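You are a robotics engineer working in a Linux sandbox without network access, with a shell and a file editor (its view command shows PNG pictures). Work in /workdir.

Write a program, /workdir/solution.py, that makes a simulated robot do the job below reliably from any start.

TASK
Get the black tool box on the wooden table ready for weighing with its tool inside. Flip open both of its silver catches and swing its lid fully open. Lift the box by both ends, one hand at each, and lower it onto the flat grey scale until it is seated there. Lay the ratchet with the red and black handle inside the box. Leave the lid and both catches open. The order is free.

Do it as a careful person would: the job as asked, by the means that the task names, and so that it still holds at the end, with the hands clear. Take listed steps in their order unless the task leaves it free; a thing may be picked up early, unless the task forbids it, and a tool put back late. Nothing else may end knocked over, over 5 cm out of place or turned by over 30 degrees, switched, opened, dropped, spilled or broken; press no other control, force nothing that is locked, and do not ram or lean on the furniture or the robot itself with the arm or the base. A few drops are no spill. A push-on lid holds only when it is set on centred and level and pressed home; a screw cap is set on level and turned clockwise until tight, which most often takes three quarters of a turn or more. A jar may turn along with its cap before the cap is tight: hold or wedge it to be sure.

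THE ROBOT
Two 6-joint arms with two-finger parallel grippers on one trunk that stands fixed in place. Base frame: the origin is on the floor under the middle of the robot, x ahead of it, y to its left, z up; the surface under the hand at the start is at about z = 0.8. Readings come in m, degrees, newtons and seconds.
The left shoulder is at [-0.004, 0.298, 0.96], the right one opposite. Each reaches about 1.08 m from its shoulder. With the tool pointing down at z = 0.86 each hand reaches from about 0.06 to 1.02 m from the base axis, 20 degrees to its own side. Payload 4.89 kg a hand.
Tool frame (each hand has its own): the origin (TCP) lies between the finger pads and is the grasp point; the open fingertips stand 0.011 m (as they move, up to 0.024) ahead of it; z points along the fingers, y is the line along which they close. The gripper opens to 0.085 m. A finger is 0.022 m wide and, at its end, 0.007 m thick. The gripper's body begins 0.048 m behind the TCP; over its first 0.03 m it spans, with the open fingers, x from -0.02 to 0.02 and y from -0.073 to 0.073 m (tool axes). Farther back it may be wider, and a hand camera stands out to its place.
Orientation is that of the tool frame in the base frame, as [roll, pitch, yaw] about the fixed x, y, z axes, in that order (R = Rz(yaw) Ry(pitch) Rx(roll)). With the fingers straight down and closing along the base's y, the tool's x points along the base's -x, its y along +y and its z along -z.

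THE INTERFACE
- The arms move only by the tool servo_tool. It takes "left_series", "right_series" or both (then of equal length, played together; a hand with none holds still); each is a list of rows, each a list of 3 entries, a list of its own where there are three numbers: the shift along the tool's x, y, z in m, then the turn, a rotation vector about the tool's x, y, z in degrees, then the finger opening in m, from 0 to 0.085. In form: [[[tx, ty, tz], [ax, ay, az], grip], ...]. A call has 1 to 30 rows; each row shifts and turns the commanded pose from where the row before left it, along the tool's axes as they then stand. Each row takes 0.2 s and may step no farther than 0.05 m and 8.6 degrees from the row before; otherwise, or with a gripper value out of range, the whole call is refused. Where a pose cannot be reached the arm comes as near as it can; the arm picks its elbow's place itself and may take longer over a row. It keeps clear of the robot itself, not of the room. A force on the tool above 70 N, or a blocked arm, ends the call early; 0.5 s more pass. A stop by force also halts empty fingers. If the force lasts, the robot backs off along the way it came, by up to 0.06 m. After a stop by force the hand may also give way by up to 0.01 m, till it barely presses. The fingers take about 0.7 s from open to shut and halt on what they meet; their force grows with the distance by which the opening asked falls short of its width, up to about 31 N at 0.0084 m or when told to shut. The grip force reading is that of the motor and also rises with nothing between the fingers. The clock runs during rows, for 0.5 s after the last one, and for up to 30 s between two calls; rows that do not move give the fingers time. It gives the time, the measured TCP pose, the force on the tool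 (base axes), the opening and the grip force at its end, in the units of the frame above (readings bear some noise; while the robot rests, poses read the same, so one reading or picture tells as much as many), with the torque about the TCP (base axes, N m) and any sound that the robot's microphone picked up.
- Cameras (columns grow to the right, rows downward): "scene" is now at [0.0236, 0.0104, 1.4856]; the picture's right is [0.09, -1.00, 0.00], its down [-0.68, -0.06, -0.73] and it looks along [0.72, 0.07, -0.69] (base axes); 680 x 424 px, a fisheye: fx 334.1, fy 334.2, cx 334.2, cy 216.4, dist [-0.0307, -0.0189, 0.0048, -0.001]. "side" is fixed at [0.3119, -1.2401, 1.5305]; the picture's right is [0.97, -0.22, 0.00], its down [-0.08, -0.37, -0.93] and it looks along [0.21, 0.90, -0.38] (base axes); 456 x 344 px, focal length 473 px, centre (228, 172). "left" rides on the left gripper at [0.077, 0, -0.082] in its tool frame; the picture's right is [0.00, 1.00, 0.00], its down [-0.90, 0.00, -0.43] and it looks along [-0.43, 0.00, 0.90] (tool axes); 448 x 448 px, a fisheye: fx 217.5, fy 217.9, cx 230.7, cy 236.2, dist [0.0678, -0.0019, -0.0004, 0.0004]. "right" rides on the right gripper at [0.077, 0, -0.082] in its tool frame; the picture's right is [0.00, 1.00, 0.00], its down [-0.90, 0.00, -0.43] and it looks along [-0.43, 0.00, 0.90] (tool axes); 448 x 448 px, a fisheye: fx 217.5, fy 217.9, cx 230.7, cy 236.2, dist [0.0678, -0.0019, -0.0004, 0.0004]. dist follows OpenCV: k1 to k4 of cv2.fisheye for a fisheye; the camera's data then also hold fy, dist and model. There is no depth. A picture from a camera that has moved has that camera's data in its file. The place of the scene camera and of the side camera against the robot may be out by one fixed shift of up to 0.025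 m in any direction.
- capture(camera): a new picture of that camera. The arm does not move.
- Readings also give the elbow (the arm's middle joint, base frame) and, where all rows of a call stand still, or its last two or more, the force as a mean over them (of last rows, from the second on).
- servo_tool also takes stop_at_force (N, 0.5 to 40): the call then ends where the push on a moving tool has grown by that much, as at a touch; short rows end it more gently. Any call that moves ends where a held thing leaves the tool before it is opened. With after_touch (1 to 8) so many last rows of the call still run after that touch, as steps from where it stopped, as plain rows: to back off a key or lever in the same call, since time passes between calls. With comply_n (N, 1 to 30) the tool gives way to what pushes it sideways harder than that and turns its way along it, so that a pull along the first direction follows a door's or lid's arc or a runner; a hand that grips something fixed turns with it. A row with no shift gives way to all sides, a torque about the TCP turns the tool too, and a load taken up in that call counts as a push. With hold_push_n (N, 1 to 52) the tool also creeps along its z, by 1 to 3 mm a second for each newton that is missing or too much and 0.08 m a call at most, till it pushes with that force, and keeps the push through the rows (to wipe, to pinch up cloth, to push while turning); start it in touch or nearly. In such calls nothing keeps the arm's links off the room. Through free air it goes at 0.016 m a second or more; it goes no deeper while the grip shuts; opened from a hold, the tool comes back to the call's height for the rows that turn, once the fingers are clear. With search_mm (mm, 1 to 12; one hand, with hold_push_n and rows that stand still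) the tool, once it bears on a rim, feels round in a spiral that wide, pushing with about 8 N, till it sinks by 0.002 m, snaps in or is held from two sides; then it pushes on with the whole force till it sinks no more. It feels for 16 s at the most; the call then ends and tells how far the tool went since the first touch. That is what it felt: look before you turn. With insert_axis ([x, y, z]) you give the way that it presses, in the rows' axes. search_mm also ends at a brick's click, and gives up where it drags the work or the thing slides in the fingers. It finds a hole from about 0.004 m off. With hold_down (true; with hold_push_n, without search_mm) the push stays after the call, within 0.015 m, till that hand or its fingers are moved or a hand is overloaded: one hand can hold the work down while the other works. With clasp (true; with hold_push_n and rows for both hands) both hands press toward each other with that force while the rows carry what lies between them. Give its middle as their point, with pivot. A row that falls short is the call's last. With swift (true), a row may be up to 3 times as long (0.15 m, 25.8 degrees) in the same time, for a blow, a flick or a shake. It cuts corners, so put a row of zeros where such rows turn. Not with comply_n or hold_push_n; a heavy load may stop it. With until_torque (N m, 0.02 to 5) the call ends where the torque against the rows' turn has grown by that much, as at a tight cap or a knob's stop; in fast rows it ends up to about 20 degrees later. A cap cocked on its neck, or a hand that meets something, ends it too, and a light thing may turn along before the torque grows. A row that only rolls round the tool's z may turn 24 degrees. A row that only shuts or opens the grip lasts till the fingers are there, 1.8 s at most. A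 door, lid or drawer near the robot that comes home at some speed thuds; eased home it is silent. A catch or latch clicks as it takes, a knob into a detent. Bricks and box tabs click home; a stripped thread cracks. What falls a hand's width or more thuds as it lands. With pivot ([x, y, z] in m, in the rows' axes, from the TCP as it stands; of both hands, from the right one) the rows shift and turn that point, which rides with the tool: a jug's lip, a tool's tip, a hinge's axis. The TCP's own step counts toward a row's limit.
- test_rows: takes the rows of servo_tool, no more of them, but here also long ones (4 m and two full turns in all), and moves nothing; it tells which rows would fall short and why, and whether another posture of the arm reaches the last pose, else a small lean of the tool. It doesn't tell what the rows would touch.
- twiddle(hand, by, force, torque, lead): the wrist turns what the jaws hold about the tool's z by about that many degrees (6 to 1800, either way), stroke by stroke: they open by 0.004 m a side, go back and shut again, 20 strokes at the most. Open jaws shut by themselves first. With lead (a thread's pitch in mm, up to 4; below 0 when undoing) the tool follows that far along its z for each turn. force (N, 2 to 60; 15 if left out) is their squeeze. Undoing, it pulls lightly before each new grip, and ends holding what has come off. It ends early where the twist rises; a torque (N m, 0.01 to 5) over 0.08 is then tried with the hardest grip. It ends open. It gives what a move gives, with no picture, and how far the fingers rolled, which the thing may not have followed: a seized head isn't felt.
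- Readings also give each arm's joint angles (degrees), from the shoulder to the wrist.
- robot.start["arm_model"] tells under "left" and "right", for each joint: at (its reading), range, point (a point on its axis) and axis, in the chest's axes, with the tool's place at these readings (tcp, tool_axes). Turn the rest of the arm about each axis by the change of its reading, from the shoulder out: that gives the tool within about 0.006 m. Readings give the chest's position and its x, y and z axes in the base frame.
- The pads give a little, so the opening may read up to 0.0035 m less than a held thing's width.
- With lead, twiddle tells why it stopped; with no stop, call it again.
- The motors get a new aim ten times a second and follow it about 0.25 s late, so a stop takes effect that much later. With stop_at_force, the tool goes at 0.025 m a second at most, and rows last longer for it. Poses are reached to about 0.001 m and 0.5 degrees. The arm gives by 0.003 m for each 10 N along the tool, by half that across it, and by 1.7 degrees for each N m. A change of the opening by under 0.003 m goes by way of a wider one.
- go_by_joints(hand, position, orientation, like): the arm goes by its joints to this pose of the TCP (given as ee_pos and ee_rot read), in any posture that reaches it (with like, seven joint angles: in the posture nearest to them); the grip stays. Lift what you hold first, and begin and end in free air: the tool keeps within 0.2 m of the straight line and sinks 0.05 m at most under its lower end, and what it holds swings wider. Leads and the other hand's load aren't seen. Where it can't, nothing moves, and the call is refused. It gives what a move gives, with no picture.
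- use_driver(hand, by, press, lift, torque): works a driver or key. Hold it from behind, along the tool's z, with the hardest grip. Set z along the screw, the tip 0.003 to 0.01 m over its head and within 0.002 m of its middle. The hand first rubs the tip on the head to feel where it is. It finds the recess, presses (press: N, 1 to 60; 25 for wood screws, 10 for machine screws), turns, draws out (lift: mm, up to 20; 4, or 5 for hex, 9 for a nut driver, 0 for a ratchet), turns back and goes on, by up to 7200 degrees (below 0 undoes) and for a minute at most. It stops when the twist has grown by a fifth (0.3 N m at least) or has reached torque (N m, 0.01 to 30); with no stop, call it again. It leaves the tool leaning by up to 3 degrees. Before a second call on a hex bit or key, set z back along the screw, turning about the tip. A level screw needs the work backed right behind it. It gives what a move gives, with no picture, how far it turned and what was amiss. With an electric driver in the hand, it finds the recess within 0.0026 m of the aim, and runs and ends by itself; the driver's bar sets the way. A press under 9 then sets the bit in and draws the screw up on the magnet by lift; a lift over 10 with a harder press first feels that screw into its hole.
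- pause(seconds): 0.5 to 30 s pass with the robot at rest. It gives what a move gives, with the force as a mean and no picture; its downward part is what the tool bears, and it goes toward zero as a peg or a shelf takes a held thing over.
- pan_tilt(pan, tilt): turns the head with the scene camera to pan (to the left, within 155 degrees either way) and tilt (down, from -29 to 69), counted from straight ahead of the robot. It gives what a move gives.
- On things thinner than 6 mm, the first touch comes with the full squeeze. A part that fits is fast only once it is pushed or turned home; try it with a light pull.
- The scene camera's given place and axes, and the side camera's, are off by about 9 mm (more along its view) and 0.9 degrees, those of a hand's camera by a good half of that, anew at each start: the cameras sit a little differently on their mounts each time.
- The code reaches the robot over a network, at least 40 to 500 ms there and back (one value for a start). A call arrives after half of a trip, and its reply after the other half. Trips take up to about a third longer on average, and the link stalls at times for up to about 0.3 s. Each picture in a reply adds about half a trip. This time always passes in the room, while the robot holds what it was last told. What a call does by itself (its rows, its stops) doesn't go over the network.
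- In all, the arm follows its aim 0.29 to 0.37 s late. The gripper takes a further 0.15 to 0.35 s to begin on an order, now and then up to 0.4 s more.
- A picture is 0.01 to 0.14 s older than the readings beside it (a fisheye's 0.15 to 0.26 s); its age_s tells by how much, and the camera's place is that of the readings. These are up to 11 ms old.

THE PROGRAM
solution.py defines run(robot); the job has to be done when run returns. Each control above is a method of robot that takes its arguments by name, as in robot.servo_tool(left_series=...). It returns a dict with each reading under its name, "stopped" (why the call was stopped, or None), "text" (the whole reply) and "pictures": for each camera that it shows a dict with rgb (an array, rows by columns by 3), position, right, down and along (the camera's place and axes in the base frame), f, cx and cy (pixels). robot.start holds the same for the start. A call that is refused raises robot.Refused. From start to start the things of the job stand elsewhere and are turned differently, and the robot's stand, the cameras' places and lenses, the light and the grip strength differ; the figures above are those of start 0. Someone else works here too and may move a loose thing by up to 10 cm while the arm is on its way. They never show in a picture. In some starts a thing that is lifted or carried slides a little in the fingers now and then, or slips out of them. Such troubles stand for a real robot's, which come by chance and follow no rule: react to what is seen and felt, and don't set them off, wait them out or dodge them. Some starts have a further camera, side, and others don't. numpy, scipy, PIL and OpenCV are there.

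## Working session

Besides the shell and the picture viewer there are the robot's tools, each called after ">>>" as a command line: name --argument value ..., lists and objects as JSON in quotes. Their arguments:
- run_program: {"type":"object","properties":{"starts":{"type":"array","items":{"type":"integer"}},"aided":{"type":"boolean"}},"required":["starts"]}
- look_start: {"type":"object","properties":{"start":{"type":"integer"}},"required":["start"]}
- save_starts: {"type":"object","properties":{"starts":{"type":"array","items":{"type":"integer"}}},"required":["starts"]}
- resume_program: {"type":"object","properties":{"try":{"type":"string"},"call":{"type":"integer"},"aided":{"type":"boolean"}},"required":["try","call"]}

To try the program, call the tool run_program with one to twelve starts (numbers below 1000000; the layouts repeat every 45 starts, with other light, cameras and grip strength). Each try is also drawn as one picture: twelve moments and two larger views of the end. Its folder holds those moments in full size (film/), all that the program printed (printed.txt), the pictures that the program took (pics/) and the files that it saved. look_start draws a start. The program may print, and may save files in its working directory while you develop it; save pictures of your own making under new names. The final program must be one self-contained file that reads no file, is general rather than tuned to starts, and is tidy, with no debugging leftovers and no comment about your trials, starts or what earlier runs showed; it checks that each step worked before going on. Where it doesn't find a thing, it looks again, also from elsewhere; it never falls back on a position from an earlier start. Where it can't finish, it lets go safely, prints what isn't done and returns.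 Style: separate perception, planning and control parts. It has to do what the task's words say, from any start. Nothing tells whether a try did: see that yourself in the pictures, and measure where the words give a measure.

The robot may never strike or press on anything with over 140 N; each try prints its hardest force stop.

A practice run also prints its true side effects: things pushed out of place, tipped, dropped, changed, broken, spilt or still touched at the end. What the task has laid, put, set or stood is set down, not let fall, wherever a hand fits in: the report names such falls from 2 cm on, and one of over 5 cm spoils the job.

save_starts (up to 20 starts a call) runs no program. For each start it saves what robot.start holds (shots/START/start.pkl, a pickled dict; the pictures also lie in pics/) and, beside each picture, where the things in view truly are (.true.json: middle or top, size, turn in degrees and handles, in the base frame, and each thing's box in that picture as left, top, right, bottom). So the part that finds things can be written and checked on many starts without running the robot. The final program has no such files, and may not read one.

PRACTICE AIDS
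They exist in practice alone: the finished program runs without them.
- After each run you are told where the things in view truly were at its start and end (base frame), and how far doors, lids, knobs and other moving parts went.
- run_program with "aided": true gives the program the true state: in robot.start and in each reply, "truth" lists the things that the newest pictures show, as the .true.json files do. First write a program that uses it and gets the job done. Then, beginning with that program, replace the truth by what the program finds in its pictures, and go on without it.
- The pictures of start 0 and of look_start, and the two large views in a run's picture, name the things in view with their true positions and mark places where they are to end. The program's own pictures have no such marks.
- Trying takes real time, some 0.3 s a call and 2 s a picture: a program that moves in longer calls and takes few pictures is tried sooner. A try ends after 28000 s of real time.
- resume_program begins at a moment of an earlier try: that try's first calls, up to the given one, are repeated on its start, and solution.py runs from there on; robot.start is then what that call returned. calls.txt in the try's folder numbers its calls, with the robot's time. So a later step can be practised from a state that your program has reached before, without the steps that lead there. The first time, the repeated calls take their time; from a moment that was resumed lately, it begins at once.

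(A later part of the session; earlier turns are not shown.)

```bash
cd /workdir; ls -la --time-style=full-iso runs/ runs/011_*/trace.txt; grep -v "Tracker.update" runs/011_start0/trace.txt | cut -c1-230 | sed -n 1,150p
```

```text
-rw-r--r--  1 agent agent 43357 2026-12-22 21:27:37.406386620 +0000 runs/011_start0/trace.txt
-rw-r--r--  1 agent agent 11300 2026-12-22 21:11:12.122430868 +0000 runs/011_start16/trace.txt
-rw-r--r--  1 agent agent 13646 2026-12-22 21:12:57.130426152 +0000 runs/011_start3/trace.txt
-rw-r--r--  1 agent agent 16355 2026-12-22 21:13:10.442425554 +0000 runs/011_start33/trace.txt

runs/:
total 52
drwxr-xr-x 13 agent agent 4096 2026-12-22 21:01:50.350456097 +0000 .
drwxr-xr-x  7 agent agent 4096 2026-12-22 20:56:16.382471095 +0000 ..
drwxr-xr-x  4 agent agent 4096 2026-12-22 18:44:12.223796623 +0000 004_start6
drwxr-xr-x  4 agent agent 4096 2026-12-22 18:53:59.251770260 +0000 005_start31
drwxr-xr-x  4 agent agent 4096 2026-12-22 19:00:13.347753460 +0000 006_start31
drwxr-xr-x  4 agent agent 4096 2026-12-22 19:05:58.075737979 +0000 007_start32
drwxr-xr-x  4 agent agent 4096 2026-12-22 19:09:43.951727835 +0000 008_start32
drwxr-xr-x  4 agent agent 4096 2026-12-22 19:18:51.847703229 +0000 009_start31
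drwxr-xr-x  4 agent agent 4096 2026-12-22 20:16:04.455549075 +0000 010_start31
drwxr-xr-x  4 agent agent 4096 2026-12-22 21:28:31.142384207 +0000 011_start0
drwxr-xr-x  4 agent agent 4096 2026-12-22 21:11:40.326429601 +0000 011_start16
drwxr-xr-x  4 agent agent 4096 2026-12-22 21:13:28.162424759 +0000 011_start3
drwxr-xr-x  4 agent agent 4096 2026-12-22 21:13:40.694424196 +0000 011_start33
Job.survey
Eyes.search_box -> True lid 0 (0.8738 0.0094 151.1) err(-2.2 -4.6 0.1) sp4.5
  #1 t4 n9 r [ 0.3   -0.27   1.259] F[-0.3 -0.2 -0. ] M[ 0.01 -0.04 -0.02] w0.0852 
  #2 t9 n22 l [0.802 0.051 1.198] F[0.2 0.  0. ] M[ 0.01 -0.01  0.  ] w0.0850 
  #3 pic left
  #4 t15 n24 l [0.799 0.053 1.197] F[-0.1  0.2 -0. ] M[-0.01  0.01  0.01] w0.0850 
  #5 pic left
Eyes.follow_box -> True lid 0 (0.8757 0.0145 151.3) err(-0.3 0.5 0.3) sp0.8
  #6 t20 n22 l [0.3   0.269 1.26 ] F[-0.6  0.2 -0.3] M[0.02 0.01 0.05] w0.0850 
  #7 t24 n18 r [ 0.803 -0.028  1.198] F[0.2 0.4 0. ] M[-0.02  0.01  0.01] w0.0852 
  #8 pic right
  #9 t30 n24 r [ 0.8   -0.029  1.197] F[ 0.   0.  -0.2] M[0.01 0.   0.02] w0.0852 
  #10 pic right
Eyes.follow_box -> True lid 0 (0.8758 0.0147 151.3) err(-0.2 0.7 0.3) sp0.6
   handle 0.44
   handle 0.00
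Eyes.tell_front -> True lid 0 (0.8758 0.0147 151.3) err(-0.2 0.7 0.3) sp0.6
  #11 t36 n22 r [ 0.299 -0.268  1.262] F[-0.3 -0.1 -0.5] M[-0.01  0.03  0.01] w0.0852 
  #13 pic scene
  #14 pic left
  #15 pic right
Eyes.follow_box -> True lid 0 (0.8758 0.0147 151.3) err(-0.2 0.7 0.3) sp0.5
Eyes.search_scale -> True (0.5657 0.1811 -167.5) err(-1.3 2.1 -1.5)
Eyes.search_ratchet -> True in=False (0.4303 -0.3325 -169.9) err(2.3 1.5 2.1)
plan: carry(0.36,-0.06,180) open carryS(-0.01,0.01,-38) ratchet 9s
Job.carry
  #16 t56 n27 l [0.987 0.23  1.055] F[ 0.5 -0.1 -0.1] M[ 0.    0.02 -0.02] w0.0850 
  #17 t60 n17 r [ 0.76  -0.201  1.054] F[ 0.3  0.4 -0. ] M[0.01 0.01 0.01] w0.0852 
  #18 pic scene
  #19 pic left
  #20 pic right
Eyes.follow_box -> True lid 0 (0.8757 0.0146 151.3) err(-0.3 0.6 0.3) sp0.5
Eyes.search_scale -> True (0.5681 0.1824 -166.3) err(1.1 3.4 -0.3)
Skills.take_box
  #21 t69 n13 l [0.981 0.213 0.918] F[-0.2  0.2  0.1] M[ 0.01  0.01 -0.01] w0.0850 r [ 0.766 -0.185  0.89 ] F[ 0.3 -0.2  0.1] M[-0.02 -0.02 -0.01] w0.0852 
  #22 t71 n8 l [0.974 0.203 0.917] F[ 1.   2.2 -0.1] M[-0.02  0.02  0.09] w0.0850 r [ 0.773 -0.174  0.889] F[-4.  -5.4  1. ] M[-0.02  0.01  0.05] w0.0853 
  #23 t73 n6 l [0.973 0.204 0.918] F[ 9.2 14.6 -1.5] M[ 0.15 -0.12  0.01] w0.0850 r [ 0.774 -0.174  0.89 ] F[-13.5 -20.8   1.2] M[-0.14 -0.05  0.2 ] w0.0853 
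  #24 t75 n6 l [0.973 0.204 0.918] F[17.4 24.3 -2.7] M[ 0.32 -0.15  0.03] w0.0850 r [ 0.774 -0.174  0.89 ] F[-18.6 -27.5   2.1] M[-0.05  0.12  0.36] w0.0853 
  #25 t78 n9 l [0.972 0.205 0.932] F[15.8 27.8 -9. ] M[0.47 0.   0.06] w0.0850 r [ 0.775 -0.173  0.9  ] F[-15.8 -28.  -13.3] M[-0.28  0.09  0.4 ] w0.0853 
  #26 t80 n10 l [0.973 0.205 0.959] F[16.1 28.1 -9.1] M[ 0.43 -0.03  0.03] w0.0850 r [ 0.775 -0.173  0.928] F[-15.9 -28.3 -13.2] M[-0.31  0.14  0.39] w0.0853 
  #27 t83 n12 l [0.886 0.199 0.959] F[14. 31. -9.] M[ 0.44 -0.09  0.05] w0.0850 r [ 0.714 -0.192  0.929] F[-14.6 -30.7 -13. ] M[-0.3   0.16  0.26] w0.0853 
  #28 t86 n12 l [0.798 0.194 0.958] F[11.9 31.5 -9.2] M[0.46 0.02 0.03] w0.0850 r [ 0.654 -0.208  0.93 ] F[-12.  -31.3 -13.2] M[-0.34  0.07  0.22] w0.0853 
  #29 t90 n12 l [0.711 0.187 0.959] F[10.6 34.9 -9.4] M[0.51 0.01 0.05] w0.0850 r [ 0.595 -0.224  0.931] F[-11.  -35.4 -13.3] M[-0.3   0.11  0.29] w0.0853 
  #30 t93 n12 l [0.623 0.179 0.959] F[ 8.6 39.3 -8.9] M[0.47 0.15 0.15] w0.0850 r [ 0.536 -0.239  0.932] F[ -8.8 -39.5 -13.6] M[-0.37 -0.06  0.17] w0.0853 
  #31 t96 n12 l [0.534 0.17  0.959] F[ 6.  41.6 -9.2] M[0.52 0.05 0.19] w0.0850 r [ 0.477 -0.253  0.934] F[ -6.5 -41.8 -13.5] M[-0.35  0.05  0.11] w0.0856 
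  #32 t99 n12 l [0.445 0.161 0.957] F[ 3.5 45.2 -8.9] M[0.47 0.14 0.25] w0.0850 r [ 0.419 -0.265  0.935] F[ -3.8 -45.1 -13.3] M[-0.44  0.03  0.14] w0.0856 
  #33 t102 n12 l [0.356 0.15  0.955] F[-0.1 46.7 -9.2] M[0.43 0.2  0.26] w0.0850 r [ 0.361 -0.277  0.936] F[ -0.5 -46.7 -13.4] M[-0.43 -0.01  0.05] w0.0856 
Skills.lower_box
  #34 t104 n4 l [0.357 0.15  0.952] F[ 0.2 46.3 -8.9] M[0.43 0.19 0.29] w0.0850 r [ 0.361 -0.277  0.932] F[ -0.2 -46.3 -13.5] M[-0.41 -0.04  0.05] w0.0856 
  #35 t105 n4 l [0.356 0.15  0.95 ] F[ 0.3 47.4 -9.2] M[0.49 0.21 0.27] w0.0850 r [ 0.361 -0.277  0.927] F[ -0.3 -47.2 -13.4] M[-0.44 -0.04  0.09] w0.0856 
  #36 t106 n4 l [0.357 0.149 0.948] F[ 0.2 46.3 -8.6] M[0.43 0.14 0.27] w0.0850 r [ 0.361 -0.277  0.924] F[ -0.3 -46.5 -13.8] M[-0.41  0.02  0.08] w0.0856 
  #37 t108 n4 l [0.356 0.149 0.944] F[ 0.1 46.1 -8.7] M[0.44 0.16 0.25] w0.0850 r [ 0.361 -0.277  0.921] F[ -0.2 -46.  -13.9] M[-0.44 -0.03  0.08] w0.0856 
  #38 t110 n4 l [0.356 0.149 0.942] F[ 0.2 46.5 -8.5] M[0.47 0.17 0.21] w0.0850 r [ 0.361 -0.278  0.916] F[ -0.2 -46.4 -13.6] M[-0.41 -0.01  0.12] w0.0856 
  #39 t111 n4 l [0.356 0.149 0.94 ] F[-0.2 47.4 -8.5] M[0.52 0.14 0.15] w0.0850 r [ 0.361 -0.277  0.912] F[  0.2 -48.  -13.9] M[-0.42  0.    0.09] w0.0856 
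  #40 t112 n4 l [0.356 0.149 0.936] F[-0.2 47.5 -8.5] M[0.54 0.18 0.13] w0.0850 r [ 0.362 -0.277  0.908] F[  0.1 -47.5 -14.2] M[-0.4   0.    0.11] w0.0856 
  #41 t114 n4 l [0.356 0.149 0.934] F[ 0.1 44.8 -8.4] M[0.57 0.12 0.06] w0.0850 r [ 0.361 -0.277  0.903] F[  0.2 -44.5 -14.2] M[-0.38  0.01  0.12] w0.0856 
  #42 t116 n4 l [0.356 0.149 0.931] F[-0.4 45.4 -8.3] M[0.54 0.17 0.05] w0.0850 r [ 0.361 -0.277  0.899] F[  0.2 -45.9 -14.3] M[-0.43  0.    0.18] w0.0856 
  #43 t117 n4 l [0.356 0.149 0.929] F[-0.5 43.8 -8.4] M[0.55 0.1  0.02] w0.0850 r [ 0.362 -0.277  0.896] F[ -0.2 -44.  -13.2] M[-0.42 -0.02  0.15] w0.0856 
  #44 t118 n4 l [0.355 0.149 0.926] F[-0.5 45.7 -7.9] M[0.56 0.01 0.05] w0.0850 r [ 0.362 -0.277  0.894] F[ -2.2 -45.3  -5.9] M[-0.3 -0.4  0.2] w0.0856 
  #45 t120 n4 l [0.355 0.149 0.924] F[-0.5 46.4 -7.7] M[ 0.54 -0.2   0.1 ] w0.0857 r [ 0.362 -0.277  0.894] F[ -2.8 -44.3  -2.3] M[-0.23 -0.51  0.15] w0.0856 
  #46 t122 n4 l [0.356 0.149 0.922] F[-0.6 46.6 -7.8] M[ 0.53 -0.23  0.11] w0.0857 r [ 0.362 -0.277  0.893] F[ -2.3 -44.1  -1.6] M[-0.23 -0.61  0.14] w0.0856 
  #47 t123 n4 l [0.356 0.149 0.92 ] F[-1.4 47.  -5.5] M[ 0.46 -0.2   0.1 ] w0.0857 r [ 0.362 -0.277  0.893] F[ -2.3 -43.7  -2.2] M[-0.24 -0.75  0.17] w0.0856 
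  #48 t125 n4 l [0.355 0.149 0.919] F[-2.1 46.6 -3.1] M[ 0.43 -0.36  0.07] w0.0857 r [ 0.362 -0.277  0.892] F[ -3.5 -44.7  -1. ] M[-0.19 -0.72  0.17] w0.0856 
  #49 t126 n4 l [0.355 0.15  0.919] F[-1.5 46.8 -3.2] M[ 0.43 -0.45  0.12] w0.0857 r [ 0.362 -0.277  0.892] F[ -3.4 -44.8  -1.3] M[-0.21 -0.74  0.18] w0.0856 
  #50 t128 n4 l [0.355 0.15  0.919] F[-1.9 47.   0.3] M[ 0.46 -0.49  0.07] w0.0857 r [ 0.362 -0.277  0.892] F[ -2.8 -44.3  -1. ] M[-0.23 -0.61  0.11] w0.0856 
Skills.leave_box
  #51 t130 n6 l [0.356 0.163 0.92 ] F[ 0.  -0.6  0.3] M[ 0.01 -0.01 -0.02] w0.0854 r [ 0.361 -0.288  0.89 ] F[ 0.4 -1.1  0.8] M[0.02 0.01 0.01] w0.0852 
  #52 t133 n12 l [0.355 0.177 1.058] F[-0.2 -0.1  0. ] M[0.01 0.   0.02] w0.0854 r [ 0.361 -0.303  1.056] F[-0.2  0.1  0.5] M[-0.02 -0.04  0.01] w0.0852 
  #53 pic scene
  #54 pic left
  #55 pic right
Eyes.follow_box -> True lid 0 (0.3595 -0.0620 180.0) err(-1.5 1.0 -0.0) sp0.9
Job.open_box
  #56 t138 n17 r [ 0.301 -0.271  1.261] F[ 0.1 -0.1 -0.1] M[-0.02 -0.03  0.  ] w0.0852 
  #57 t142 n20 l [0.491 0.045 1.026] F[ 0.2 -0.2  0.1] M[ 0.03 -0.01 -0.01] w0.0000 
  #58 pic left
Eyes.follow_box -> True lid 0 (0.3598 -0.0622 -179.9) err(-1.2 0.8 0.1) sp0.8
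Skills.flip_catch left
  #59 t147 n8 l [0.491 0.045 0.961] F[-0.3 -0.2 -0.3] M[-0.03  0.03  0.03] w0.0000 
  #60 t151 n17 l [0.491 0.101 0.932] F[1.  0.3 0.3] M[-0.01  0.04  0.03] w0.0000 
  #61 t154 n17 l [0.492 0.103 0.912] F[ 0.2 -0.2  2.3] M[ 0.01  0.01 -0.03] w0.0000 ['stopped in row 13 (left hand): the force on the tool changed by as much as was asked; the commanded pose now l']
  #62 t156 n5 l [0.497 0.103 1.029] F[ 0.7 -0.2  0.1] M[0.01 0.01 0.01] w0.0000 
  #63 t159 n12 l [ 0.49  -0.169  1.028] F[ 0.  -0.4 -0.1] M[ 0.02 -0.01  0.01] w0.0000 
  #64 pic left
Eyes.follow_box -> True lid 0 (0.3598 -0.0622 -179.9) err(-1.2 0.8 0.1) sp0.7
Skills.flip_catch left
  #65 t163 n8 l [ 0.491 -0.171  0.962] F[ 0.  0. -0.] M[0.   0.   0.03] w0.0000 
  #66 t167 n17 l [ 0.492 -0.225  0.931] F[ 1.  -0.6  0.7] M[-0.01 -0.02  0.  ] w0.0000 
  #67 t170 n17 l [ 0.492 -0.227  0.912] F[0.1 0.6 2.2] M[-0.03  0.   -0.01] w0.0000 ['stopped in row 13 (left hand): the force on the tool changed by as much as was asked; the commanded pose now l']
  #68 t172 n5 l [ 0.497 -0.227  1.029] F[ 0.1  0.8 -0.3] M[0.   0.   0.05] w0.0000 
  #69 t178 n24 l [ 0.523 -0.062  1.027] F[0.2 0.6 0.3] M[0.02 0.   0.01] w0.0300 
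  #70 pic left
Eyes.follow_box -> True lid 0 (0.3600 -0.0621 -179.9) err(-1.0 0.9 0.1) sp0.7
Skills.open_lid left
  #71 t183 n10 l [ 0.494 -0.062  0.945] F[-0.2  0.1 -0. ] M[-0.03 -0.03 -0.01] w0.0300 
  #72 t184 n1 l [ 0.493 -0.062  0.946] F[-0.5  0.3  0. ] M[ 0.01 -0.02  0.  ] w0.0300 
  #73 t186 n1 l [ 0.493 -0.062  0.946] F[ 1.6 -0.  -0.2] M[-0.3  -0.02 -0.02] w0.0093 
  #74 t188 n8 l [ 0.492 -0.062  0.957] F[ 4.  -0.7 -2.7] M[-0.03 -0.07 -0.09] w0.0093 
  #75 t193 n22 l [ 0.369 -0.062  1.13 ] F[ 0.2 -3.3 -2.4] M[-0.04 -0.05  0.01] w0.0093 
  #76 t198 n21 l [ 0.185 -0.062  1.145] F[ 0.2 -3.7 -5.8] M[-0.03 -0.07  0.25] w0.0093 
  #77 t200 n1 l [ 0.185 -0.062  1.145] F[-0.4 -0.1 -0.9] M[-0.01  0.02  0.  ] w0.0302 
  #78 t203 n11 l [ 0.195 -0.062  1.225] F[-0.4  0.   0.5] M[0.01 0.   0.04] w0.0302 
  #79 pic left
  #80 pic scene
Eyes.follow_box -> True lid 105 (0.3605 -0.0627 -179.9) err(-0.5 0.3 0.1) sp0.9
Job.carry
  #81 t208 n16 l [0.319 0.136 1.027] F[ 0.3  0.3 -0.4] M[ 0.    0.01 -0.03] w0.0452 
  #82 t211 n13 r [ 0.321 -0.261  1.027] F[ 0.2  0.1 -0.5] M[ 0.    0.04 -0.03] w0.0453 
  #83 pic scene
  #84 pic left
  #85 pic right
Eyes.follow_box -> True lid 105 (0.3605 -0.0623 -179.9) err(-0.5 0.7 0.1) sp0.6
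Eyes.search_scale -> True (0.5681 0.1824 -166.3) err(1.1 3.4 -0.3)
Skills.take_box
  #86 t218 n11 l [0.319 0.136 0.903] F[ 0.3 -0.1 -0.2] M[ 0.01 -0.02  0.01] w0.0452 r [ 0.319 -0.259  0.903] F[-0.1 -0.  -0. ] M[ 0.   -0.03  0.03] w0.0453 
  #87 t219 n1 l [0.32  0.136 0.903] F[ 0.2 -0.7 -0.2] M[-0.01 -0.02  0.  ] w0.0452 r [ 0.321 -0.262  0.903] F[-1.3  1.1 -0.6] M[-0.05  0.   -0.02] w0.0453 
  #88 t221 n1 l [0.32  0.136 0.903] F[-0.1 -0.7  0.1] M[0.   0.01 0.01] w0.0040 r [ 0.321 -0.261  0.902] F[ 0.1  1.2 -0. ] M[ 0.05 -0.02  0.01] w0.0042 
  #89 t223 n9 l [0.32  0.135 0.924] F[  0.3  -0.4 -11.1] M[ 0.   -0.07  0.05] w0.0040 r [ 0.321 -0.261  0.923] F[ -0.3   0.6 -11.1] M[ 0.03 -0.04  0.02] w0.0042 
  #90 t226 n10 l [0.321 0.135 0.951] F[  0.4  -0.7 -11.5] M[ 0.1  -0.14  0.14] w0.0040 r [ 0.321 -0.261  0.95 ] F[ -0.7   0.7 -10.7] M[0.06 0.06 0.04] w0.0042 
  #91 pic scene
Eyes.search_scale -> True (0.5669 0.1837 -166.3) err(-0.1 4.7 -0.3)
  #92 t229 n11 l [0.382 0.185 0.95 ] F[ -0.1  -1.7 -11.3] M[ 0.02 -0.02  0.11] w0.0040 r [ 0.349 -0.209  0.95 ] F[ -0.2   1.9 -11.2] M[ 0.05 -0.08  0.  ] w0.0042 
  #93 pic scene
Eyes.search_scale -> True (0.5668 0.1836 -166.3) err(-0.2 4.6 -0.3)
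  #94 t232 n11 l [0.444 0.234 0.951] F[  0.4   0.5 -11.3] M[0.02 0.   0.08] w0.0040 r [ 0.378 -0.156  0.95 ] F[ -0.2   0.  -11.3] M[-0.07 -0.08 -0.03] w0.0042 
  #95 pic scene
Eyes.search_scale -> True (0.5668 0.1836 -166.3) err(-0.2 4.6 -0.3)
  #96 t236 n11 l [0.505 0.281 0.951] F[ -0.1  -1.3 -11. ] M[-0.01 -0.05  0.11] w0.0040 r [ 0.408 -0.103  0.95 ] F[  0.3   1.7 -11.2] M[-0.01 -0.05 -0.11] w0.0042 
  #97 pic scene
Eyes.search_scale -> True (0.5668 0.1836 -166.3) err(-0.2 4.6 -0.3)
  #98 t239 n11 l [0.567 0.328 0.951] F[  0.1   0.6 -11.4] M[ 0.02 -0.03  0.02] w0.0040 r [ 0.437 -0.046  0.95 ] F[ -0.3  -0.2 -11.3] M[-0.07 -0.04 -0.06] w0.0042 
  #99 pic scene
Eyes.search_scale -> True (0.5794 0.1687 -166.2) err(12.4 -10.3 -0.2)
  #100 t243 n17 l [0.426 0.22  0.951] F[  0.9  -1.3 -12.1] M[ 0.04 -0.12  0.2 ] w0.0040 r [ 0.37  -0.172  0.95 ] F[  0.2   1.  -11.1] M[0.02 0.02 0.02] w0.0042 
  #101 t247 n16 l [0.321 0.135 0.951] F[  0.4  -2.1 -11.5] M[ 0.04 -0.08  0.15] w0.0040 r [ 0.321 -0.261  0.95 ] F[ -0.2   1.8 -11.2] M[ 0.04 -0.04  0.04] w0.0042 
Skills.lower_box
  #102 t248 n4 l [0.321 0.135 0.947] F[  0.4  -0.5 -11.3] M[ 0.1  -0.11  0.1 ] w0.0040 r [ 0.321 -0.261  0.946] F[ -0.4   0.5 -11. ] M[ 0.02 -0.05  0.04] w0.0042 
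  #103 t250 n4 l [0.321 0.135 0.944] F[  0.6  -0.2 -11.8] M[ 0.08 -0.09  0.15] w0.0040 r [ 0.321 -0.261  0.943] F[ -0.6  -0.2 -11. ] M[ 0.05 -0.01  0.06] w0.0042 
  #104 t251 n4 l [0.321 0.135 0.94 ] F[  0.5   0.  -11.7] M[ 0.08 -0.07  0.12] w0.0040 r [ 0.321 -0.261  0.94 ] F[ -0.3   0.1 -11.2] M[ 0.02 -0.05  0.05] w0.0042 
  #105 t253 n4 l [0.321 0.135 0.937] F[  0.6  -0.1 -11.8] M[ 0.12 -0.09  0.14] w0.0040 r [ 0.321 -0.261  0.935] F[ -0.8   0.  -10.8] M[0.05 0.03 0.08] w0.0042 
  #106 t254 n4 l [0.32  0.135 0.933] F[  0.7  -1.7 -11.8] M[ 0.04 -0.05  0.1 ] w0.0040 r [ 0.321 -0.261  0.933] F[ -0.6   1.4 -11. ] M[0.08 0.   0.08] w0.0042 
  #107 t256 n4 l [0.321 0.135 0.929] F[  0.4  -0.3 -11.5] M[ 0.06 -0.06  0.11] w0.0040 r [ 0.321 -0.261  0.929] F[ -0.4   0.7 -11.2] M[ 0.02 -0.02  0.05] w0.0042 
  #108 t257 n4 l [0.321 0.135 0.926] F[  0.6  -0.1 -11.4] M[ 0.05 -0.1   0.08] w0.0040 r [ 0.321 -0.261  0.926] F[ -0.3   0.  -11. ] M[0.06 0.   0.02] w0.0042 
  #109 t259 n4 l [0.32  0.135 0.922] F[  0.6  -0.  -11.8] M[ 0.07 -0.07  0.12] w0.0040 r [ 0.32  -0.261  0.922] F[ -0.1  -0.1 -11.2] M[ 0.02  0.02 -0.01] w0.0042 
  #110 t260 n4 l [0.321 0.135 0.918] F[  0.6  -1.6 -11.7] M[ 0.03 -0.06  0.12] w0.0040 r [ 0.321 -0.261  0.918] F[ -0.5   1.2 -11.2] M[ 0.02 -0.04  0.06] w0.0042 
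  #111 t262 n4 l [0.32  0.135 0.914] F[  0.8  -3.2 -11.5] M[ 0.02 -0.07  0.2 ] w0.0040 r [ 0.321 -0.261  0.915] F[ -0.3   3.4 -10.9] M[ 0.07 -0.02  0.02] w0.0042 
  #112 t263 n4 l [0.32  0.135 0.91 ] F[  0.4  -0.6 -11.6] M[ 0.06 -0.06  0.12] w0.0040 r [ 0.321 -0.261  0.911] F[ -0.4   0.4 -10.7] M[ 0.02 -0.03  0.03] w0.0042 
  #113 t265 n4 l [0.32  0.135 0.907] F[  0.3  -0.  -11.4] M[ 0.12 -0.08  0.15] w0.0040 r [ 0.321 -0.261  0.908] F[ -0.5   0.1 -10.8] M[ 0.02 -0.03  0.09] w0.0042 
  #114 t266 n4 l [0.32  0.135 0.905] F[-0.6  0.2 -7.3] M[ 0.1  -0.26  0.13] w0.0040 r [ 0.32  -0.261  0.905] F[ -0.3  -0.2 -10.8] M[ 0.04 -0.35  0.01] w0.0042 
  #115 t268 n4 l [0.32  0.135 0.904] F[ 0.1 -0.4 -3.5] M[ 0.08 -0.21  0.16] w0.0040 r [ 0.321 -0.261  0.903] F[-2.2 -0.6 -3.1] M[-0.01 -0.2   0.02] w0.0042 
```

View /workdir/runs/011_start0/film.png

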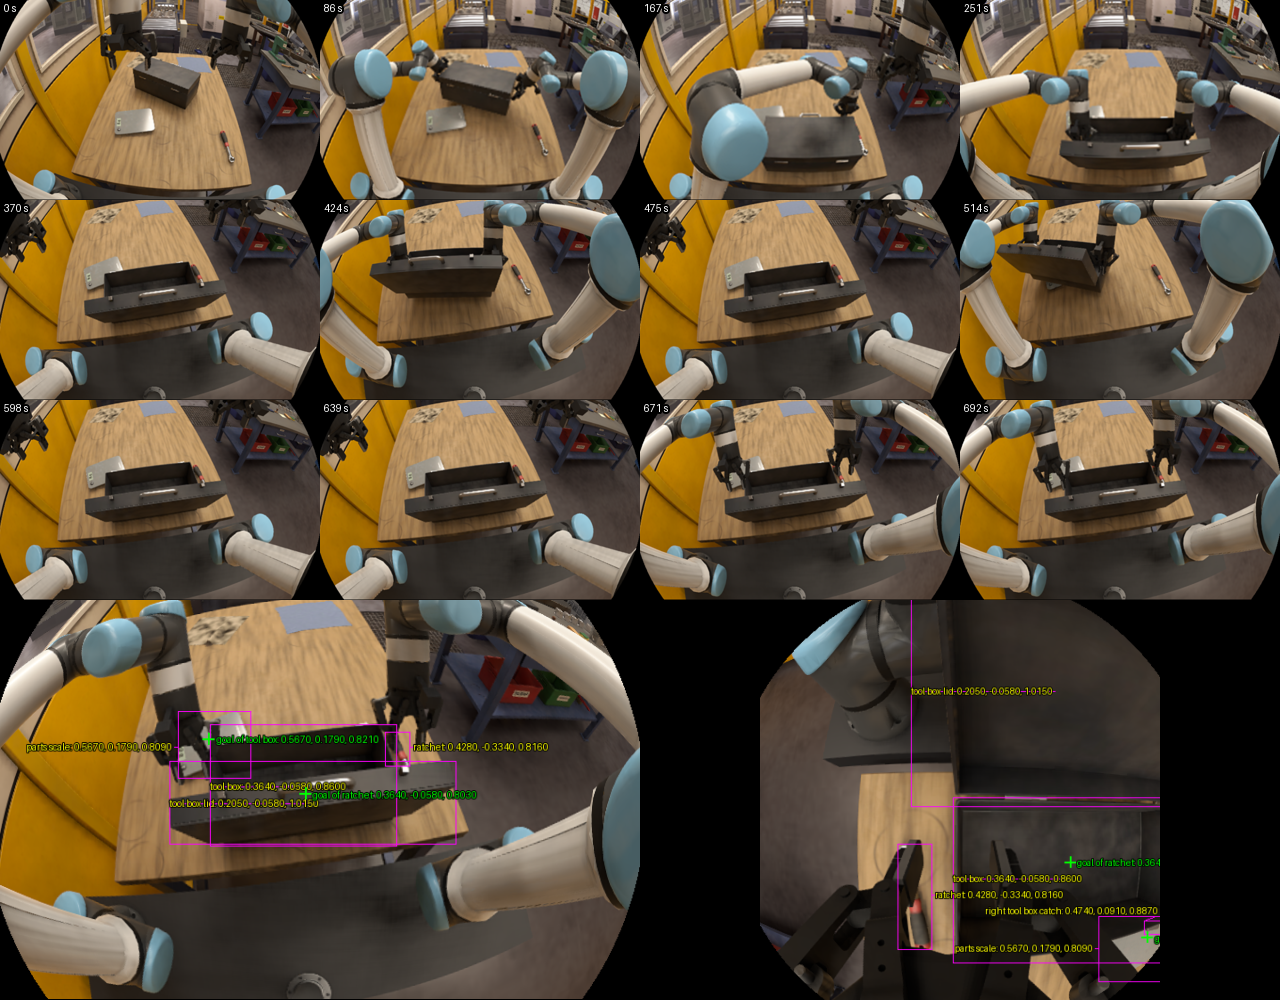

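```bash
cd /workdir && grep -v "^  #" runs/011_start0/trace.txt | cut -c1-200 | sed -n 62,260p
```

```text
SETBACK the scale has been moved
Job.let_go
Job.survey
Tracker.update -> 80 0.21
Tracker.update -> 178 0.44
Tracker.update -> 80 0.21
Tracker.update -> 178 0.44
Tracker.update -> 91 0.23
Tracker.update -> 179 0.45
Tracker.update -> 80 0.21
Tracker.update -> 179 0.45
Eyes.search_box -> True lid 105 (0.3593 -0.0607 180.0) err(-2.7 2.3 -0.0) sp0.9
Eyes.search_scale -> True (0.5680 0.1786 -165.0) err(1.0 -0.4 1.0)
Eyes.search_ratchet -> True in=False (0.4326 -0.3330 -171.4) err(4.6 1.0 0.6)
plan: carryS(-0.01,0.01,-45) ratchet 0s
Job.carry
Tracker.update -> 106 0.41
Tracker.update -> 103 0.39
Eyes.follow_box -> True lid 105 (0.3596 -0.0611 179.9) err(-2.4 1.9 -0.1) sp0.7
Eyes.search_scale -> True (0.5644 0.1724 -165.0) err(-2.6 -6.6 1.0)
Skills.take_box
Eyes.search_scale -> True (0.5703 0.1723 -164.9) err(3.3 -6.7 1.1)
Eyes.search_scale -> True (0.5706 0.1723 -165.0) err(3.6 -6.7 1.0)
Eyes.search_scale -> True (0.5706 0.1723 -165.0) err(3.6 -6.7 1.0)
Eyes.search_scale -> True (0.5831 0.1673 -165.0) err(16.1 -11.7 1.0)
Eyes.search_scale -> True (0.6119 0.1562 -165.0) err(44.9 -22.8 1.0)
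Skills.lower_box
Skills.leave_box
SETBACK the scale has been moved
Job.let_go
Job.survey
Tracker.update -> 86 0.22
Tracker.update -> 182 0.45
Tracker.update -> 86 0.22
Tracker.update -> 182 0.45
Tracker.update -> 67 0.17
Tracker.update -> 183 0.46
Tracker.update -> 86 0.22
Tracker.update -> 182 0.45
Eyes.search_box -> True lid 105 (0.3598 -0.0586 -179.9) err(-2.2 2.4 0.1) sp0.9
Eyes.search_scale -> True (0.5706 0.1810 -165.0) err(3.6 2.0 1.0)
Eyes.search_ratchet -> True in=False (0.4331 -0.3325 -172.1) err(5.1 1.5 -0.1)
plan: carryS(-0.01,0.01,-45) ratchet 0s
Job.carry
Tracker.update -> 91 0.35
Eyes.follow_box -> False lid 105 (0.3598 -0.0586 -179.9) err(-2.2 2.4 0.1) sp0.9
SETBACK the tool box has been moved
Job.let_go
Job.survey
Tracker.update -> 87 0.22
Tracker.update -> 183 0.46
Tracker.update -> 87 0.22
Tracker.update -> 183 0.46
Tracker.update -> 52 0.14
Tracker.update -> 176 0.44
Tracker.update -> 87 0.22
Tracker.update -> 184 0.46
Eyes.search_box -> True lid 105 (0.3603 -0.0589 -179.9) err(-1.7 2.1 0.1) sp0.9
Eyes.search_scale -> True (0.5693 0.1822 -165.7) err(2.3 3.2 0.3)
Eyes.search_ratchet -> True in=False (0.4331 -0.3325 -172.1) err(5.1 1.5 -0.1)
plan: carryS(-0.01,0.01,-38) ratchet 0s
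Job.carry
Tracker.update -> 106 0.41
Tracker.update -> 106 0.40
Eyes.follow_box -> True lid 105 (0.3606 -0.0593 -179.8) err(-1.4 1.7 0.2) sp0.7
Eyes.search_scale -> True (0.5757 0.1797 -165.6) err(8.7 0.7 0.4)
Skills.take_box
Eyes.search_scale -> True (0.5757 0.1797 -167.5) err(8.7 0.7 -1.5)
Eyes.search_scale -> True (0.5757 0.1797 -167.5) err(8.7 0.7 -1.5)
Eyes.search_scale -> True (0.5757 0.1797 -167.5) err(8.7 0.7 -1.5)
Eyes.search_scale -> True (0.5757 0.1797 -167.5) err(8.7 0.7 -1.5)
Eyes.search_scale -> True (0.5969 0.1784 -167.6) err(29.9 -0.6 -1.6)
Skills.lower_box
Skills.leave_box
SETBACK the scale has been moved
Job.let_go
Job.survey
Tracker.update -> 83 0.21
Tracker.update -> 174 0.43
Tracker.update -> 83 0.21
Tracker.update -> 178 0.44
Tracker.update -> 93 0.23
Tracker.update -> 173 0.43
Tracker.update -> 82 0.21
Tracker.update -> 174 0.43
Eyes.search_box -> True lid 105 (0.3607 -0.0570 -179.7) err(-2.3 2.0 0.3) sp0.9
Eyes.search_scale -> True (0.5681 0.1822 -165.0) err(1.1 3.2 1.0)
Eyes.search_ratchet -> True in=False (0.4326 -0.3330 -171.8) err(4.6 1.0 0.2)
plan: carryS(-0.01,0.01,-45) ratchet 0s
Job.carry
Tracker.update -> 106 0.41
Tracker.update -> 97 0.37
Eyes.follow_box -> True lid 105 (0.3610 -0.0573 -179.7) err(-2.0 1.7 0.3) sp0.7
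Eyes.search_scale -> True (0.5732 0.1816 -165.0) err(6.2 2.6 1.0)
Skills.take_box
Eyes.search_scale -> True (0.5706 0.1848 -165.7) err(3.6 5.8 0.3)
Eyes.search_scale -> True (0.5707 0.1851 -165.8) err(3.7 6.1 0.2)
Eyes.search_scale -> True (0.5707 0.1848 -165.7) err(3.7 5.8 0.3)
Eyes.search_scale -> True (0.5707 0.1860 -165.7) err(3.7 7.0 0.3)
Eyes.search_scale -> True (0.6024 0.1843 -166.0) err(35.4 5.3 -0.0)
Skills.lower_box
Skills.leave_box
SETBACK the scale has been moved
Job.let_go
Job.survey
Tracker.update -> 89 0.23
Tracker.update -> 176 0.44
Tracker.update -> 89 0.23
Tracker.update -> 176 0.44
Tracker.update -> 99 0.25
Tracker.update -> 177 0.44
Tracker.update -> 89 0.23
Tracker.update -> 177 0.44
Eyes.search_box -> True lid 105 (0.3611 -0.0548 -179.8) err(-2.9 3.2 0.2) sp0.9
Eyes.search_scale -> True (0.5682 0.1821 -165.7) err(1.2 3.1 0.3)
Eyes.search_ratchet -> True in=False (0.4331 -0.3330 -171.7) err(5.1 1.0 0.3)
plan: carryS(-0.01,0.01,-38) ratchet 0s
Job.carry
Tracker.update -> 102 0.40
Eyes.follow_box -> False lid 105 (0.3611 -0.0548 -179.8) err(-2.9 3.2 0.2) sp0.9
SETBACK the tool box has been moved
Job.let_go
Job.survey
Tracker.update -> 86 0.22
Tracker.update -> 178 0.44
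Tracker.update -> 85 0.22
Tracker.update -> 177 0.44
Tracker.update -> 94 0.24
Tracker.update -> 176 0.44
Tracker.update -> 85 0.22
Tracker.update -> 176 0.44
Eyes.search_box -> True lid 105 (0.3613 -0.0548 -179.9) err(-2.7 3.2 0.1) sp0.9
Eyes.search_scale -> True (0.5694 0.1797 -165.1) err(2.4 0.7 0.9)
Eyes.search_ratchet -> True in=False (0.4326 -0.3325 -172.1) err(4.6 1.5 -0.1)
plan: carryS(-0.01,0.01,-45) ratchet 0s
Job.carry
Tracker.update -> 107 0.39
Eyes.follow_box -> False lid 105 (0.3613 -0.0548 -179.9) err(-2.7 3.2 0.1) sp0.9
SETBACK the tool box has been moved
Job.let_go
Job.survey
Tracker.update -> 85 0.22
Tracker.update -> 178 0.44
Tracker.update -> 85 0.22
Tracker.update -> 178 0.44
Tracker.update -> 95 0.24
Tracker.update -> 179 0.45
Tracker.update -> 85 0.22
Tracker.update -> 178 0.44
Eyes.search_box -> True lid 105 (0.3613 -0.0556 -179.8) err(-2.7 2.4 0.2) sp0.9
Eyes.search_scale -> True (0.5682 0.1809 -165.7) err(1.2 1.9 0.3)
Eyes.search_ratchet -> True in=False (0.4326 -0.3325 -172.1) err(4.6 1.5 -0.1)
plan: carryS(-0.01,0.01,-38) ratchet 0s
Job.carry
Tracker.update -> 92 0.36
Eyes.follow_box -> False lid 105 (0.3613 -0.0556 -179.8) err(-2.7 2.4 0.2) sp0.9
SETBACK the tool box has been moved
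Job.let_go
Job.survey
Tracker.update -> 86 0.22
Tracker.update -> 178 0.44
Tracker.update -> 86 0.22
Tracker.update -> 177 0.44
Tracker.update -> 93 0.23
Tracker.update -> 178 0.44
Tracker.update -> 85 0.22
Tracker.update -> 177 0.44
Eyes.search_box -> True lid 105 (0.3614 -0.0560 -179.8) err(-2.6 2.0 0.2) sp0.9
Eyes.search_scale -> True (0.5693 0.1809 -165.6) err(2.3 1.9 0.4)
Eyes.search_ratchet -> True in=False (0.4326 -0.3324 -172.1) err(4.6 1.6 -0.1)
plan: carryS(-0.01,0.01,-38) ratchet 1s
Job.carry
Tracker.update -> 99 0.38
Eyes.follow_box -> False lid 105 (0.3614 -0.0560 -179.8) err(-2.6 2.0 0.2) sp0.9
SETBACK the tool box has been moved
Job.let_go
Job.survey
Tracker.update -> 86 0.22
Tracker.update -> 178 0.44
Tracker.update -> 86 0.22
Tracker.update -> 178 0.44
Tracker.update -> 95 0.24
Tracker.update -> 179 0.45
Tracker.update -> 86 0.22
Tracker.update -> 178 0.44
Eyes.search_box -> True lid 105 (0.3614 -0.0558 -179.8) err(-2.6 2.2 0.2) sp0.9
Eyes.search_scale -> True (0.5681 0.1797 -166.3) err(1.1 0.7 -0.3)
Eyes.search_ratchet -> True in=False (0.4342 -0.3330 -171.8) err(6.2 1.0 0.2)
plan: carryS(-0.01,0.01,-38) ratchet 1s
Job.carry
Tracker.update -> 92 0.35
Eyes.follow_box -> False lid 105 (0.3614 -0.0558 -179.8) err(-2.6 2.2 0.2) sp0.9
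SETBACK the tool box has been moved
Job.let_go
Job.survey
Tracker.update -> 87 0.22
Tracker.update -> 176 0.44
Tracker.update -> 87 0.22
Tracker.update -> 175 0.44
```

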